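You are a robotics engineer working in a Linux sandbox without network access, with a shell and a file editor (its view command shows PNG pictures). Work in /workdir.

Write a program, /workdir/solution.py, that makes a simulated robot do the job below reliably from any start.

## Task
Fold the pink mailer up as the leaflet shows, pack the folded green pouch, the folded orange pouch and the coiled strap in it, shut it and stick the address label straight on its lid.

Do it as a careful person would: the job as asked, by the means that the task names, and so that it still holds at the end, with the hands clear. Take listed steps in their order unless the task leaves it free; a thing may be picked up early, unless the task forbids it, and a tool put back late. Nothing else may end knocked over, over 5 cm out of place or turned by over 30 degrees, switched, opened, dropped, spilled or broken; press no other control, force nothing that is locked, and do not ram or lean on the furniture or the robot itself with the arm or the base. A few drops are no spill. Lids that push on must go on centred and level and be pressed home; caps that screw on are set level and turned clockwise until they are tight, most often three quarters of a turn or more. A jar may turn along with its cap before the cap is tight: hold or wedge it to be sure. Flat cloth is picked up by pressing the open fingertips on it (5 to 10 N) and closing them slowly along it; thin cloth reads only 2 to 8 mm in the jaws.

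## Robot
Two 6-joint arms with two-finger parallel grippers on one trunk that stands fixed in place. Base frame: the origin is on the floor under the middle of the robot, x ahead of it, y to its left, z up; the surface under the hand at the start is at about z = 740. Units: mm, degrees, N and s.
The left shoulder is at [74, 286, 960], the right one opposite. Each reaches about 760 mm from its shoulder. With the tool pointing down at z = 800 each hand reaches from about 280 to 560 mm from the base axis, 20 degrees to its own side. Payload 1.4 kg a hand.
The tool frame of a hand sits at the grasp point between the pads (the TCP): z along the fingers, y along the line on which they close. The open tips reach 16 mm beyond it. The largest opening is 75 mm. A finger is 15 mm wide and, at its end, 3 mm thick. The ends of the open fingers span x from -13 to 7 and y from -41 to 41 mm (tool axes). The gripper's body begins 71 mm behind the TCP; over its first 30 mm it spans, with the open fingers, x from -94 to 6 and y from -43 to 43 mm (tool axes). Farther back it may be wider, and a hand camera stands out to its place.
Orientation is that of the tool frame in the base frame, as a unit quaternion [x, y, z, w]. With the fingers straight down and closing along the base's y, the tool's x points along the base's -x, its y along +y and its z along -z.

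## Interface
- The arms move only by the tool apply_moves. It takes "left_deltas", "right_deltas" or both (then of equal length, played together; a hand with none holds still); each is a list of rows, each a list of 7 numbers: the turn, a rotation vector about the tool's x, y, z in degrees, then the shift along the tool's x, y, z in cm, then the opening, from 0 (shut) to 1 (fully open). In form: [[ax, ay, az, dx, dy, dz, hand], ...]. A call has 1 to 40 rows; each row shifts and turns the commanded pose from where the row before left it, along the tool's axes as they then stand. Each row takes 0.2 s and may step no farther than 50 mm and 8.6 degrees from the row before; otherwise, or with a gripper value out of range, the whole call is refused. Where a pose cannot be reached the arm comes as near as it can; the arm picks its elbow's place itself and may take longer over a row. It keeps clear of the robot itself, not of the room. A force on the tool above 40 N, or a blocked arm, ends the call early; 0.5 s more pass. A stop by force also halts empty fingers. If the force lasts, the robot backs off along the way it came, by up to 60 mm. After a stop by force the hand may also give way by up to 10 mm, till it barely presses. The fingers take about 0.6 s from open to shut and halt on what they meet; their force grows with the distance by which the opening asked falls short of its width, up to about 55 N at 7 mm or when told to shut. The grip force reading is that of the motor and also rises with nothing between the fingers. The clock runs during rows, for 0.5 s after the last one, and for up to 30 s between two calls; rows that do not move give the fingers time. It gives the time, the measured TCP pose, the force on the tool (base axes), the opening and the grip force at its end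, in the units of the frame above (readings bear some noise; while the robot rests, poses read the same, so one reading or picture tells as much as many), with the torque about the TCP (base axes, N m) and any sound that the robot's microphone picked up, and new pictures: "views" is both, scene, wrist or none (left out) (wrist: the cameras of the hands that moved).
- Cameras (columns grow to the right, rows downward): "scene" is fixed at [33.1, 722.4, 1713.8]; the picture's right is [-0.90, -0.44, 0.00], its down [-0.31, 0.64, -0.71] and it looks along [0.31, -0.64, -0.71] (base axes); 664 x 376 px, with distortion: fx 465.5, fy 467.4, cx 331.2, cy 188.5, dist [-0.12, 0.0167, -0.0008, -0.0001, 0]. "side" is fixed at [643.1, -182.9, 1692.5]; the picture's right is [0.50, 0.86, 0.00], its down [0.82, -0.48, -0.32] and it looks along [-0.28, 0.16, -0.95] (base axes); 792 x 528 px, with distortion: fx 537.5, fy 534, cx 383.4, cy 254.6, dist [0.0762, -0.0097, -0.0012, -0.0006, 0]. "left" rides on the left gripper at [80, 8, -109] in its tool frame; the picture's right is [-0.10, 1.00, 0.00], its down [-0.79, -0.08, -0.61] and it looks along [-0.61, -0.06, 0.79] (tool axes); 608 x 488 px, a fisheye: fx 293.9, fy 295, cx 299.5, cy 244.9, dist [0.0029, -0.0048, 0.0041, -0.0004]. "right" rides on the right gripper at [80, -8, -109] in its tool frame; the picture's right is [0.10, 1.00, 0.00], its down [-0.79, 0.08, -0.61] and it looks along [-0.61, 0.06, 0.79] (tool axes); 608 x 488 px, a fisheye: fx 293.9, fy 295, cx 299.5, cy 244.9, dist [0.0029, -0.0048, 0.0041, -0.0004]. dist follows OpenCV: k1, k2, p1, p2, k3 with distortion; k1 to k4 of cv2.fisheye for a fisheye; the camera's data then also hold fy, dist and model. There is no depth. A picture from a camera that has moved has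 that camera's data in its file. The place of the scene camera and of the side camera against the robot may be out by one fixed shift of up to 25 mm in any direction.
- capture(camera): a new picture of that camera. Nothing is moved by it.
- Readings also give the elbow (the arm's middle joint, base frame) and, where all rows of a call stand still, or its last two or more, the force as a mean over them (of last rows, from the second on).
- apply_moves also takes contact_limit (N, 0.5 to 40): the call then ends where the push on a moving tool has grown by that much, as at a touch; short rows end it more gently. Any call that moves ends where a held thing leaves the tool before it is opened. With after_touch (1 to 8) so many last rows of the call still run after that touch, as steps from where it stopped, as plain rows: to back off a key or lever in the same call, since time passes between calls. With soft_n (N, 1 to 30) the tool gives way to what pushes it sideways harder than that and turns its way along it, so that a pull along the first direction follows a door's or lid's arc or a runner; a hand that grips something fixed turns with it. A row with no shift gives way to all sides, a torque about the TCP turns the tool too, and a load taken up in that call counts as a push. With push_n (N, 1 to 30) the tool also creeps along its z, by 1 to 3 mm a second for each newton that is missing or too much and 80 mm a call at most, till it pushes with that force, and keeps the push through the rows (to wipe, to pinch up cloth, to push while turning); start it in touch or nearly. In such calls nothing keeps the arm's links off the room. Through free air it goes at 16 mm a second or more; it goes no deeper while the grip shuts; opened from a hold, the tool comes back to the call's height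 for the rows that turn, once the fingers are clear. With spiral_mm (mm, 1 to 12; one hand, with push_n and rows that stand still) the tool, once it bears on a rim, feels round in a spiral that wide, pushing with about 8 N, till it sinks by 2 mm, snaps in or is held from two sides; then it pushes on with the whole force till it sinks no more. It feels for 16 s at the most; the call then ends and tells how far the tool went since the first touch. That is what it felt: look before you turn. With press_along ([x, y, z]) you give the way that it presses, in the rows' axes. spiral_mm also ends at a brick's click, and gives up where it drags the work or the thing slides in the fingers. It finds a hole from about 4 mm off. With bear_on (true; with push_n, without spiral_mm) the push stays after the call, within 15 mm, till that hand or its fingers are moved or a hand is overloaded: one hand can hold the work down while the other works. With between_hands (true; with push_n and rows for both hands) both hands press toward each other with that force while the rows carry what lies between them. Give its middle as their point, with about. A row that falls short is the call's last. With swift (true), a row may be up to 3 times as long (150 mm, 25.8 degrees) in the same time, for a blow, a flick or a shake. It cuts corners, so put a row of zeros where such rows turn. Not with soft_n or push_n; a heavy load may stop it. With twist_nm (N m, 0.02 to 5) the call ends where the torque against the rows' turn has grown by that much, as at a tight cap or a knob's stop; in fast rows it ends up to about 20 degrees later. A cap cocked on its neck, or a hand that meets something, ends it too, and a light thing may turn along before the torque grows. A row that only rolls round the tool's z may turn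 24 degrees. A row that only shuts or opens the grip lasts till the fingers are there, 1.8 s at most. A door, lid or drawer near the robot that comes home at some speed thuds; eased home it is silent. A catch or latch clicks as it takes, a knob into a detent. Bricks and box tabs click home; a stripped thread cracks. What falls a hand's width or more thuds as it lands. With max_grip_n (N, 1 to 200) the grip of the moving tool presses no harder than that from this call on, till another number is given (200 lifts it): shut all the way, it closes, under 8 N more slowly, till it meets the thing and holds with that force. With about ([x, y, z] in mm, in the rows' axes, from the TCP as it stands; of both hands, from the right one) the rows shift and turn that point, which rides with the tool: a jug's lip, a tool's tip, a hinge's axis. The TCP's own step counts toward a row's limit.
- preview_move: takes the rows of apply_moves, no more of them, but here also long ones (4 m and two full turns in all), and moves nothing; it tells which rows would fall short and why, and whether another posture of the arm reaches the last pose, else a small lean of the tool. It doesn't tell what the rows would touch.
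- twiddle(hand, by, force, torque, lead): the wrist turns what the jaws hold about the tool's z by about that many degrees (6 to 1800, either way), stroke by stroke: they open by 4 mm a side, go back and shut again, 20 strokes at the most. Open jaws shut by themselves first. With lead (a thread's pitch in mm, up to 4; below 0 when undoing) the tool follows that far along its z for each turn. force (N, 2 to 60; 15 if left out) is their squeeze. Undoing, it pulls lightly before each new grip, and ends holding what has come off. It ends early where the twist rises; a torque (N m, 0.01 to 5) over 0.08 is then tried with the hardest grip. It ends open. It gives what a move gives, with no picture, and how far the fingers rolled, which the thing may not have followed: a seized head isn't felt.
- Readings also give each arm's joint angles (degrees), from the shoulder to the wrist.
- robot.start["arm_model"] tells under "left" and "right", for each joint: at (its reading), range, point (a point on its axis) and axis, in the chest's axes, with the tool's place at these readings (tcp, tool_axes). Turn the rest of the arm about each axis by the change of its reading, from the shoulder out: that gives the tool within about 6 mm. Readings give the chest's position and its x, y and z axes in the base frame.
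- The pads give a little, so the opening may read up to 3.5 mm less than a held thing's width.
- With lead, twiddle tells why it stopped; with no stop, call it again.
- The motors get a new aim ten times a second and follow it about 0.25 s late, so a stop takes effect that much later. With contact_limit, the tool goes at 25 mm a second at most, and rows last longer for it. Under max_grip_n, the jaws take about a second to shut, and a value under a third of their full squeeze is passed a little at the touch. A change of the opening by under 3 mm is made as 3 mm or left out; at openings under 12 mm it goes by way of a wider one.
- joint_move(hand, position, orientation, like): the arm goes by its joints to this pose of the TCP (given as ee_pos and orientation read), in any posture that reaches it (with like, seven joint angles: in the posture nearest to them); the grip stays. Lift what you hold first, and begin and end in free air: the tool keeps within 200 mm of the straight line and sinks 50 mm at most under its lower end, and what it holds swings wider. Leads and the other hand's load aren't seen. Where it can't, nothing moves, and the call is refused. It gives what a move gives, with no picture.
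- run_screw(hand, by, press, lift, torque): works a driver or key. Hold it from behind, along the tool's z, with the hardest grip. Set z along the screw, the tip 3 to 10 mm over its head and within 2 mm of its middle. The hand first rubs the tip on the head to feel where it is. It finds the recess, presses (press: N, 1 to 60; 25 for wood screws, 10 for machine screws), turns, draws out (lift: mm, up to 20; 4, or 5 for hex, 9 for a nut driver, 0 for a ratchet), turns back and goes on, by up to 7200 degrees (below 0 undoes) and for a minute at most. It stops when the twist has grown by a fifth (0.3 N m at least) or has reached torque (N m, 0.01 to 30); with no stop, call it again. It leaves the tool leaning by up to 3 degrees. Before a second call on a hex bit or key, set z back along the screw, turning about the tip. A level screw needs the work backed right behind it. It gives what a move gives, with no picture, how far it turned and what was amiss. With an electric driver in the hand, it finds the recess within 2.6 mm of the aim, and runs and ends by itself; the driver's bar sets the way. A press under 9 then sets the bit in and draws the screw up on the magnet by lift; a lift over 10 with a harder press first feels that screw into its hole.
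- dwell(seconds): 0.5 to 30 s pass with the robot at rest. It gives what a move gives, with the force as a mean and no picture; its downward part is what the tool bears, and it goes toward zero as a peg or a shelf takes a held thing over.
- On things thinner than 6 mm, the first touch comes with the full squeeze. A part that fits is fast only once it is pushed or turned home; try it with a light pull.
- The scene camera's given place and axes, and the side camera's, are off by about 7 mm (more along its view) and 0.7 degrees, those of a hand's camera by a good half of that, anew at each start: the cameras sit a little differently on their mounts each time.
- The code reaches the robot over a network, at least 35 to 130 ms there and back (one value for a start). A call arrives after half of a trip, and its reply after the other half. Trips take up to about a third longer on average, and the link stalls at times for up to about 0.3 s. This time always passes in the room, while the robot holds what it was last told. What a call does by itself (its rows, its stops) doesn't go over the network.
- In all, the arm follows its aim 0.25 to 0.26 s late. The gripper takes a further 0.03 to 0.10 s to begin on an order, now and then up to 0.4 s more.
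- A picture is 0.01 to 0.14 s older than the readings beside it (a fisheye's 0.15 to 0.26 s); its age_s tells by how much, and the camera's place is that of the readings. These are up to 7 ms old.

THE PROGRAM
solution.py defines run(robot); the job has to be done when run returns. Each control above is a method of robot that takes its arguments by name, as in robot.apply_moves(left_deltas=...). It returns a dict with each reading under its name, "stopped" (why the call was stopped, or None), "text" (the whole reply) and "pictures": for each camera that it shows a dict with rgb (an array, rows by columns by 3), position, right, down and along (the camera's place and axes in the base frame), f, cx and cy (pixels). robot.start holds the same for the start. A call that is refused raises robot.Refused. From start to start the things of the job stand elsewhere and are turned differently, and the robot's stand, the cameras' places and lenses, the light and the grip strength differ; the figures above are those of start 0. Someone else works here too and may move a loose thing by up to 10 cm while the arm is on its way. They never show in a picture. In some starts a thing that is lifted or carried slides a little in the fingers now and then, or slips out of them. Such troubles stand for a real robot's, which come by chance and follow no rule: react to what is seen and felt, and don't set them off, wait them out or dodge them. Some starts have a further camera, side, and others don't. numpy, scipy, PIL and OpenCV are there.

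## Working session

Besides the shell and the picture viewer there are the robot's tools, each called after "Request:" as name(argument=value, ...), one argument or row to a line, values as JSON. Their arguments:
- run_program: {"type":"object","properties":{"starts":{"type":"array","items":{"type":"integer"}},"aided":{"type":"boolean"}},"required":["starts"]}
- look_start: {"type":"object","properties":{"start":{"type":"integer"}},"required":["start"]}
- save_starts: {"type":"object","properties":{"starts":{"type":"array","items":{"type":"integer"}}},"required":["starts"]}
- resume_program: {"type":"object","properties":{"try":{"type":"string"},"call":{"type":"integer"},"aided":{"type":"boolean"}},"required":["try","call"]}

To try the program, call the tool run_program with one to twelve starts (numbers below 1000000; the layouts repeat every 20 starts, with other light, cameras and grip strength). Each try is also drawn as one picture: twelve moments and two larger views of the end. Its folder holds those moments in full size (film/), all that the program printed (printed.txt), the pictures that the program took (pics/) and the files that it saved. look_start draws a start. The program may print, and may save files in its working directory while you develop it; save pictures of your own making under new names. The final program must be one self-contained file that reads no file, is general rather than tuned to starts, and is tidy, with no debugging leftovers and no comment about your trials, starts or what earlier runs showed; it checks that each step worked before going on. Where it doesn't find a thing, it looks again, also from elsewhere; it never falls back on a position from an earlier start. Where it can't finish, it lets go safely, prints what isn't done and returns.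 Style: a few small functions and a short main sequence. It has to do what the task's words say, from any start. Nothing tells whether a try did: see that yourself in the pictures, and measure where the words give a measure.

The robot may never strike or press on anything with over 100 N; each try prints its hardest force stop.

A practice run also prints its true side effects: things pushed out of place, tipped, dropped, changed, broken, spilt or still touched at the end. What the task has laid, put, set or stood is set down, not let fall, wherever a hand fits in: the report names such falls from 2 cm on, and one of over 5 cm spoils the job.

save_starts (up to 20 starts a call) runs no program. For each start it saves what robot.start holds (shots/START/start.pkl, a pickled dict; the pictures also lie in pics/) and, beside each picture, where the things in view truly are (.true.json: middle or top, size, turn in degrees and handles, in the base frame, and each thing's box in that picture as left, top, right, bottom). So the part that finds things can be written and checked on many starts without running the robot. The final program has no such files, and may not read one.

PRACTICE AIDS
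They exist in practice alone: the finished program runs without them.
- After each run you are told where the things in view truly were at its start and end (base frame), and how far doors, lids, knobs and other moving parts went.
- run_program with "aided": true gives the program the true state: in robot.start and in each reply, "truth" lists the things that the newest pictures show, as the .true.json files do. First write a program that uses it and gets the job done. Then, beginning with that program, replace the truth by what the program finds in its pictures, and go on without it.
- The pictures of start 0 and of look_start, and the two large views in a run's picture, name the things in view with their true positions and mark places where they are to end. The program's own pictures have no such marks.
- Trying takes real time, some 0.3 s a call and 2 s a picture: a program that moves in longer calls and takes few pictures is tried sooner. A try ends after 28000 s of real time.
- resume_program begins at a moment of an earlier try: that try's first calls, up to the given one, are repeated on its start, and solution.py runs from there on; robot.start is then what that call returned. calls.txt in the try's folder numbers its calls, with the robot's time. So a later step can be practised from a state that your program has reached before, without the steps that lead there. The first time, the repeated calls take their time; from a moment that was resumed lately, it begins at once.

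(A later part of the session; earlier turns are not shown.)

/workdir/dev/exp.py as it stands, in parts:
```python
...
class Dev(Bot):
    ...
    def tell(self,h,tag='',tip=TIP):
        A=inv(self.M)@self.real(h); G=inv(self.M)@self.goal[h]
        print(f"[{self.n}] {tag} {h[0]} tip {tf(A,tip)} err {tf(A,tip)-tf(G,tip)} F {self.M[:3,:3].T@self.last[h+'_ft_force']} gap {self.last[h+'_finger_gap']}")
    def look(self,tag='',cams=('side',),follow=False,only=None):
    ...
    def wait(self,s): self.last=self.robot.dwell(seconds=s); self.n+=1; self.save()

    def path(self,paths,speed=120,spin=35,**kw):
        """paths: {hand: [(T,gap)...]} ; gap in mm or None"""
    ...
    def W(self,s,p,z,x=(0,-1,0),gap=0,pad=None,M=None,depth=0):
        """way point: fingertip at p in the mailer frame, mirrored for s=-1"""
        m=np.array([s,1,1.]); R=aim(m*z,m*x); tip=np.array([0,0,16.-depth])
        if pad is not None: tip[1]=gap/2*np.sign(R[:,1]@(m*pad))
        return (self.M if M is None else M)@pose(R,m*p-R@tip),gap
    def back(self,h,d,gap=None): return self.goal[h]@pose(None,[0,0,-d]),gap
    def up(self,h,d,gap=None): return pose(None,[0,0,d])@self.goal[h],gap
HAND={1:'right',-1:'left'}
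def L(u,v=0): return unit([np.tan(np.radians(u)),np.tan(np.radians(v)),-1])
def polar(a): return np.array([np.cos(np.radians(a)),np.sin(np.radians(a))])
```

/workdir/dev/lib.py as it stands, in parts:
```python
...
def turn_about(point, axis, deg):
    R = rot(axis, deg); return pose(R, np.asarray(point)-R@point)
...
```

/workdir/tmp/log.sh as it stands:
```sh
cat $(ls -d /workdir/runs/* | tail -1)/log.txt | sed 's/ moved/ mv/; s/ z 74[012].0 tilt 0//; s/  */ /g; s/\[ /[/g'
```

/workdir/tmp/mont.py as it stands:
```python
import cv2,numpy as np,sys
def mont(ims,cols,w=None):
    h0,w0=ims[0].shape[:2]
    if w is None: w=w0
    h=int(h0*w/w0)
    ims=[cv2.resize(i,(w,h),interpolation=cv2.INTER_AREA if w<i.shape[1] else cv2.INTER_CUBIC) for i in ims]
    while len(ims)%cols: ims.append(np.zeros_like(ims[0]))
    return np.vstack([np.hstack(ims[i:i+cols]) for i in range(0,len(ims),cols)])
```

Request:
resume_program(
  try="019_start1",
  call=23,
  aided=true,
)

```text
start 1: the program ran to its end; ended at 65 s after 23 calls; force stops 0; side effects: post box right inner is still touched; picture: runs/020_start1/film.png
truly, at the start (base frame, mm): pink mailer middle [390.0, 30.0, 741.0], turned -79.0 degrees; folded green pouch middle [590.0, -368.0, 749.0], turned -75.0 degrees; pink mailer inside top [394.0, 31.0, 743.0], turned -79.0 degrees; folded orange pouch middle [447.0, -394.0, 749.0], turned 95.0 degrees; coiled strap middle [584.0, -140.0, 749.0], turned -96.0 degrees; address label middle [617.0, 230.0, 815.0], turned -74.0 degrees; pink mailer left inner wall middle [353.0, 220.0, 741.0], turned to 0.0 degrees (shut 90.0, open 0.0); pink mailer left wall top middle [359.0, 188.0, 741.0], turned to 0.0 degrees (shut 90.0, open 0.0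); pink mailer left outer wall middle [366.0, 154.0, 741.0], turned to -0.0 degrees (shut 90.0, open 0.0); pink mailer left front ear middle [283.0, 129.0, 741.0], turned to -0.0 degrees (shut 90.0, open 0.0); pink mailer left back ear middle [452.0, 162.0, 741.0], turned to 0.0 degrees (shut 90.0, open 0.0); pink mailer left lid wing middle [539.0, 168.0, 741.0], turned to 0.0 degrees (shut 90.0, open 0.0)
truly, at the end (base frame, mm): pink mailer middle [323.0, 0.0, 773.0], turned -90.0 degrees; folded green pouch middle [590.0, -368.0, 749.0], turned -75.0 degrees; pink mailer inside top [326.0, 0.0, 776.0], turned -90.0 degrees; folded orange pouch middle [447.0, -394.0, 749.0], turned 95.0 degrees; coiled strap middle [584.0, -140.0, 749.0], turned -96.0 degrees; address label middle [617.0, 230.0, 815.0], turned -74.0 degrees; pink mailer right inner wall middle [311.0, -168.0, 818.0], turned to 61.4 degrees (shut 90.0, open 0.0); pink mailer right wall top middle [320.0, -159.0, 789.0], turned to 11.0 degrees (shut 90.0, open 0.0); pink mailer right outer wall middle [321.0, -126.0, 784.0], turned to 3.1 degrees (shut 90.0, open 0.0); pink mailer right front ear middle [241.0, -118.0, 754.0], turned to 0.0 degrees (shut 90.0, open 0.0); pink mailer right back ear middle [403.0, -115.0, 809.0], turned to 0.1 degrees (shut 90.0, open 0.0); pink mailer left inner wall middle [323.0, 194.0, 761.0], turned to 0.0 degrees (shut 90.0, open 0.0); pink mailer front wall middle [241.0, -1.0, 745.0], turned to 0.1 degrees (shut 90.0, open 0.0); pink mailer right lid wing middle [486.0, -103.0, 837.0], turned to 0.0 degrees (shut 90.0, open 0.0); pink mailer back wall middle [405.0, 2.0, 802.0], turned to -0.2 degrees (shut 90.0, open 0.0); pink mailer left wall top middle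 [323.0, 160.0, 763.0], turned to 0.0 degrees (shut 90.0, open 0.0)
truly, parts that move: pink mailer left inner wall turns from 90 (shut) to 0 (open) degrees: 0 at the start, 0 to 0 on the way, 0 at the end; pink mailer left wall top turns from 90 (shut) to 0 (open) degrees: 0 at the start, 0 to 0 on the way, 0 at the end; pink mailer left outer wall turns from 90 (shut) to 0 (open) degrees: -0 at the start, -0 to -0 on the way, 0 at the end; pink mailer left front ear turns from 90 (shut) to 0 (open) degrees: -0 at the start, -0 to -0 on the way, 0 at the end; pink mailer left back ear turns from 90 (shut) to 0 (open) degrees: 0 at the start, 0 to 0.1 on the way, 0.1 at the end; pink mailer left lid wing turns from 90 (shut) to 0 (open) degrees: 0 at the start, 0 to 0 on the way, 0 at the end; pink mailer right inner wall turns from 90 (shut) to 0 (open) degrees: 25.1 at the start, 9.6 to 109 on the way, 61.4 at the end; pink mailer right wall top turns from 90 (shut) to 0 (open) degrees: 21.3 at the start, 7.2 to 24.8 on the way, 11 at the end
```

```bash
cd /workdir; sh tmp/log.sh; python tmp/show.py last all 0-99 5 300
```

```text
[24] r tip [186. -0.9 31.2] err [6.7 -0.9 -3.5] F [3.4 0.3 -0.6] gap 35.5
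[25] under t=39.5 mv [0. 0.] 0 | Rinn=17 Rtop=14
[26] r tip [189.5 -1.4 29. ] err [-0.5 -1.4 -1.8] F [-0.5 0.8 0.9] gap 11.8
[27] pre t=40.9 mv [0. 0.] 0 | Rinn=15 Rout=7 Rtop=12
[28] r tip [188.1 -1.5 30.8] err [-1.8 -1.5 -0.1] F [2. 0.2 -0.8] gap 2.2
[29] pinch t=42.4 mv [3. 0.9] 0 | Rinn=22 Rout=5 Rtop=17
[31] r tip [160.2 -2.1 46.3] err [-1.4 -2.1 2.1] F [2.3 -2. 0.2] gap 2.2
[32] a90 t=48.9 mv [-1. 2.] 0 | Rinn=55 Rout=9 Rtop=25
[33] r tip [129.9 -0. 34. ] err [-0.1 -0. 1.8] F [2.2 0.4 1.3] gap 2.2
[34] a140 t=51.8 mv [-5.9 4.1] 0 | Rinn=108 Rout=7 Rtop=24
[36] held t=58.5 mv [-5.9 4.1] 0 | Rinn=109 Rout=7 Rtop=23
[37] r tip [166.9 -0.7 42.3] err [-1.7 -0.7 -0.9] F [-2.7 1. 0. ] gap 2.2
[38] back t=61.7 mv [-1. 2.] 0 z 743.0 tilt 1 | Rinn=64 Rout=3 Rtop=12
[39] r tip [168.9 -14.6 64.5] err [0.3 -3.1 -2.1] F [-0.9 1.7 -0.7] gap 2.2
[42] p12 t=63.2 mv [2. -2.] -1 z 761.0 tilt 11 | Rinn=62 Rout=3 Rtop=11
{'right inner wall': 804.0, 'right wall top': 774.0, 'right outer wall': 770.0, 'right front ear': 751.0, 'right back ear': 784.0, 'front wall': 745.0, 'left inner wall': 752.0, 'right lid wing': 800.0, 'back wall': 778.0, 'left wall top': 754.0}
[43] r tip [168.5 -25.7 77.5] err [-0.1 -3.9 -3.1] F [-0.6 3.1 -0.6] gap 2.2
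[46] p20 t=64.7 mv [1.9 -6. ] -1 z 773.0 tilt 19 | Rinn=61 Rout=3 Rtop=11
{'right inner wall': 818.0, 'right wall top': 789.0, 'right outer wall': 784.0, 'right front ear': 754.0, 'right back ear': 809.0, 'left inner wall': 761.0, 'front wall': 745.0, 'right lid wing': 837.0, 'back wall': 802.0, 'left wall top': 763.0}
/workdir/runs/020_start1 13
```

View /workdir/tmp/o.png

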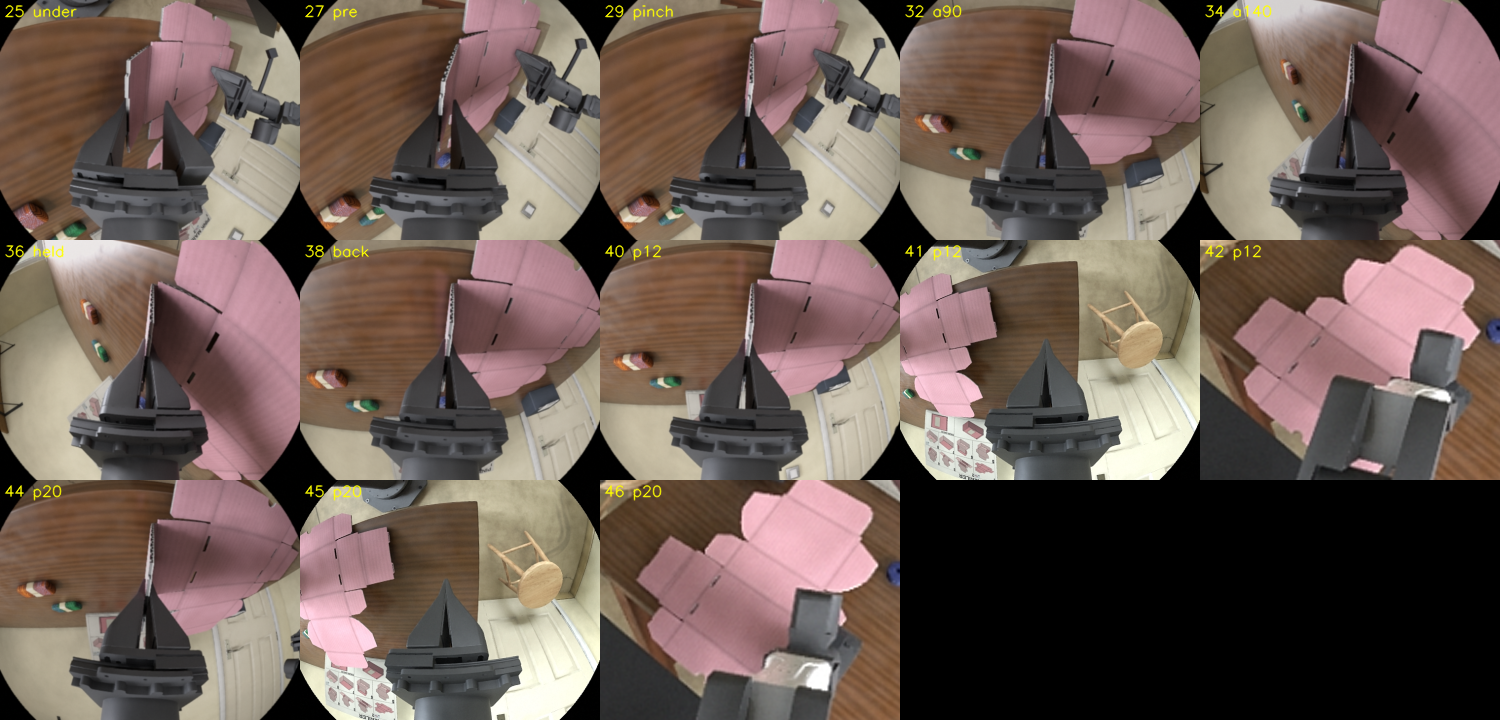

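```bash
cd /workdir
cat > solution.py <<'E'
import sys; sys.path.insert(0,'/workdir/dev')
from exp import *
def inner(b,s,a,gap,r=38,v=0,M=None):
    u,z=np.array([156.8,1.4])+6.8*polar(a/2)+r*polar(a); c,n=polar(a)
    return b.W(s,[u,v,z],[-c,0,-n],gap=gap,M=M)
def handle(b,s):
    h=HAND[s]; O=lambda u,z,ln=45,gap=30: b.W(s,[u,0,z],L(-ln),gap=gap,pad=X)
    b.path({h:[O(240,40),O(235,5)]}); b.path({h:[O(200,5),O(192,18),inner(b,s,40,12)]},40)
    b.path({h:[inner(b,s,40,0)]*2}); b.tell(h,'pinch')
def wing(b,a,u=-115,r=122):
    v,z=np.array([56.6,1.4])+r*polar(a); return b.W(-1,[-u,v,z],L(-55))
def run(robot):
    b=Dev(robot,('019_start1',23))
    handle(b,1)
    b.path({'left':[b.up('left',70),wing(b,30,-175),wing(b,3,-165)]}); 
    b.path({'right':[inner(b,1,40,0,M=b.M@turn_about([0,-117,0],X,14))]},40); b.look('prop',('left',))
    b.path({'left':[wing(b,3,-112)]},40); b.tell('left')
    b.path({'right':[inner(b,1,40,0,M=b.M@turn_about([0,-117,0],X,6))]},30); b.look('rest',('left',))
    b.path({'right':[(b.goal['right'],30)]*2+[b.back('right',45)]},40); b.look('free',('left','right'))
    H=lambda z: b.W(1,[15,-25,z],L(-15,15))
    b.path({'right':[b.up('right',60),H(90),H(30)]}); b.path({'right':[H(-16)]},25); b.tell('right'); b.look('held',('left','right'),True)
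    for a0,a in ((3,40),(40,80),(80,110)):
        b.path({'left':[wing(b,x,-112+x/8) for x in np.arange(a0,a+1,5)]},50); b.tell('left'); b.look(f'a{a}',('left','side'))
    b.wait(2)
    b.path({'left':[wing(b,x,-112+x/8) for x in np.arange(110,49,-10)]+[wing(b,50,-170)]},90); b.look('rest',('left','side'))
E
```

```text
(no output)
```

Request:
resume_program(
  try="019_start1",
  call=23,
  aided=true,
)

```text
start 1: the program ran to its end; ended at 78 s after 29 calls; force stops 0; side effects: post box is still touched; picture: runs/021_start1/film.png
truly, at the start (base frame, mm): pink mailer middle [390.0, 30.0, 741.0], turned -79.0 degrees; folded green pouch middle [590.0, -368.0, 749.0], turned -75.0 degrees; pink mailer inside top [394.0, 31.0, 743.0], turned -79.0 degrees; folded orange pouch middle [447.0, -394.0, 749.0], turned 95.0 degrees; coiled strap middle [584.0, -140.0, 749.0], turned -96.0 degrees; address label middle [617.0, 230.0, 815.0], turned -74.0 degrees; pink mailer left inner wall middle [353.0, 220.0, 741.0], turned to 0.0 degrees (shut 90.0, open 0.0); pink mailer left wall top middle [359.0, 188.0, 741.0], turned to 0.0 degrees (shut 90.0, open 0.0); pink mailer left outer wall middle [366.0, 154.0, 741.0], turned to -0.0 degrees (shut 90.0, open 0.0); pink mailer left front ear middle [283.0, 129.0, 741.0], turned to -0.0 degrees (shut 90.0, open 0.0); pink mailer left back ear middle [452.0, 162.0, 741.0], turned to 0.0 degrees (shut 90.0, open 0.0); pink mailer left lid wing middle [539.0, 168.0, 741.0], turned to 0.0 degrees (shut 90.0, open 0.0)
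truly, at the end (base frame, mm): pink mailer middle [326.0, 1.0, 741.0], turned -90.0 degrees; folded green pouch middle [590.0, -368.0, 749.0], turned -75.0 degrees; pink mailer inside top [330.0, 1.0, 743.0], turned -90.0 degrees; folded orange pouch middle [447.0, -394.0, 749.0], turned 95.0 degrees; coiled strap middle [584.0, -140.0, 749.0], turned -96.0 degrees; address label middle [615.0, 212.0, 815.0], turned -65.0 degrees; pink mailer front wall middle [239.0, 1.0, 742.0], turned to 0.0 degrees (shut 90.0, open 0.0); pink mailer right outer wall middle [326.0, -125.0, 742.0], turned to 0.1 degrees (shut 90.0, open 0.0); pink mailer back wall middle [413.0, 1.0, 741.0], turned to -0.0 degrees (shut 90.0, open 0.0); pink mailer right front ear middle [240.0, -116.0, 742.0], turned to 0.0 degrees (shut 90.0, open 0.0); pink mailer left back ear middle [412.0, 118.0, 742.0], turned to 1.4 degrees (shut 90.0, open 0.0); pink mailer left lid wing middle [499.0, 108.0, 742.0], turned to 1.4 degrees (shut 90.0, open 0.0); pink mailer right wall top middle [326.0, -159.0, 742.0], turned to 8.1 degrees (shut 90.0, open 0.0); pink mailer left outer wall middle [326.0, 128.0, 742.0], turned to 0.7 degrees (shut 90.0, open 0.0); pink mailer right back ear middle [411.0, -117.0, 742.0], turned to 0.1 degrees (shut 90.0, open 0.0); pink mailer left front ear middle [241.0, 119.0, 742.0], turned to 1.3 degrees (shut 90.0, open 0.0)
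truly, parts that move: pink mailer left inner wall turns from 90 (shut) to 0 (open) degrees: 0 at the start, 0 to 0.4 on the way, 0.4 at the end; pink mailer left wall top turns from 90 (shut) to 0 (open) degrees: 0 at the start, 0 to 0.6 on the way, 0.6 at the end; pink mailer left outer wall turns from 90 (shut) to 0 (open) degrees: -0 at the start, -0 to 0.7 on the way, 0.7 at the end; pink mailer left front ear turns from 90 (shut) to 0 (open) degrees: -0 at the start, -0 to 1.3 on the way, 1.3 at the end; pink mailer left back ear turns from 90 (shut) to 0 (open) degrees: 0 at the start, 0 to 1.4 on the way, 1.4 at the end; pink mailer left lid wing turns from 90 (shut) to 0 (open) degrees: 0 at the start, 0 to 1.4 on the way, 1.4 at the end; pink mailer right inner wall turns from 90 (shut) to 0 (open) degrees: 25.1 at the start, 9.6 to 25.1 on the way, 10.4 at the end; pink mailer right wall top turns from 90 (shut) to 0 (open) degrees: 21.3 at the start, 7.2 to 21.3 on the way, 8.1 at the end
```

```bash
cd /workdir; sh tmp/log.sh; python tmp/show.py last all 0-99 5 300
```

```text
[26] pinch r tip [190.7 -1.5 29.1] err [-1.6 -1.5 1. ] F [-0.2 -0.4 -0.3] gap 2.2
[29] prop t=47.4 mv [2.9 -6.1] -1 z 761.0 tilt 13 | Rinn=17 Rout=5 Rtop=14
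[30] l tip [-151.2 182.4 62.1] err [-39.2 4. 54.3] F [-17.5 -15.7 20. ] gap 0.0
[32] rest t=50.7 mv [4. -1.1] 0 z 751.0 tilt 5 | Rinn=17 Rout=6 Rtop=14
[35] free t=53.2 mv [0.9 -3. ] -1 | Lbear=1 Lwing=1 Ltop=1 Rinn=10 Rtop=8
[37] r tip [13.3 -24.2 1.5] err [-1.7 0.8 17.5] F [4.1 -2.4 13.5] gap 0.0
[39] held t=59.8 mv [0.9 -3. ] -1 | Lbear=1 Lfear=1 Lwing=1 Lout=1 Rtop=8
[40] l tip [-107.7 151.8 70.1] err [-0.4 -1. -6.4] F [-0.2 5.4 -1.2] gap 0.0
[42] a40 t=63.6 mv [0. 0.] 0 | Lbear=1 Lwing=1 Lout=1 Rtop=8
[43] l tip [-105.4 79. 115.9] err [-3.4 1.3 -5.7] F [-0.8 4.4 0. ] gap 0.0
[45] a80 t=67.8 mv [0. 0.] 0 | Lbear=1 Lfear=1 Lout=1 Ltop=1 Rtop=8
[46] l tip [-100.4 16.5 112.5] err [-2.1 1.6 -3.5] F [-0.8 0.8 -0.9] gap 0.0
[48] a110 t=71.1 mv [0. 0.] 0 | Lbear=1 Lout=1 Ltop=1 Rtop=8
[52] rest t=77.9 mv [0. 0.] 0 | Lbear=1 Lfear=1 Lwing=1 Lout=1 Rtop=8
/workdir/runs/021_start1 14
```

View /workdir/tmp/o.png

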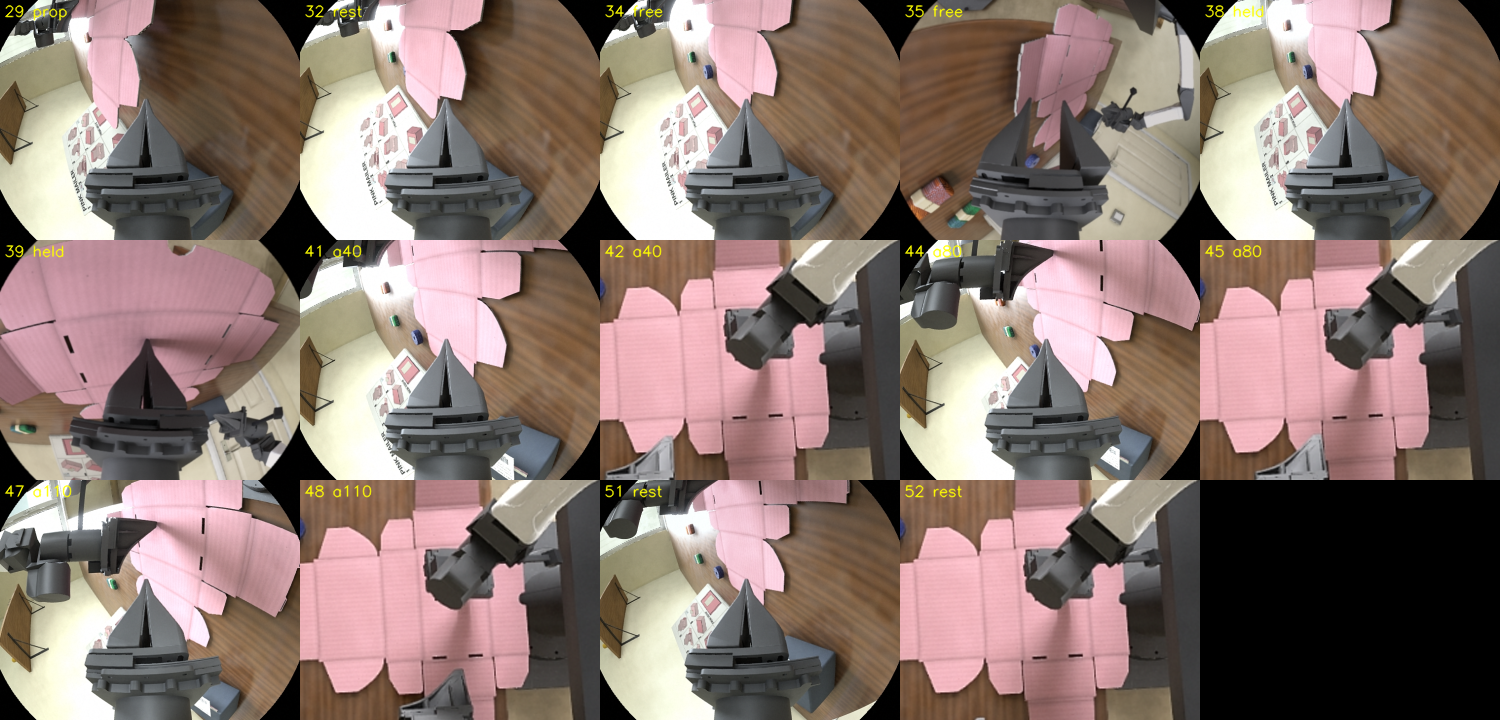

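```bash
cd /workdir; ls; ls dev tmp runs | head -100
```

```text
dev
pics
runs
shots
solution.py
start0
tmp
dev:
__pycache__
cal.py
cal_1.pkl
cal_2.pkl
exp.py
flat.py
lib.py

runs:
002_start0
003_start0
004_start1
004_start2
005_start1
006_start1
007_start1
008_start1
009_start1
010_start1
011_start1
012_start1
013_start1
014_start1
015_start1
016_start1
017_start1
018_start1
019_start1
020_start1
021_start1

tmp:
cal.pkl
cam.py
lay.py
leaf.png
log.sh
m_scene.png
m_side.png
mont.py
o.png
ortho.png
show.py
t1.py
t2.py
t3.py
t4.py
t5.py
zoom.py
```

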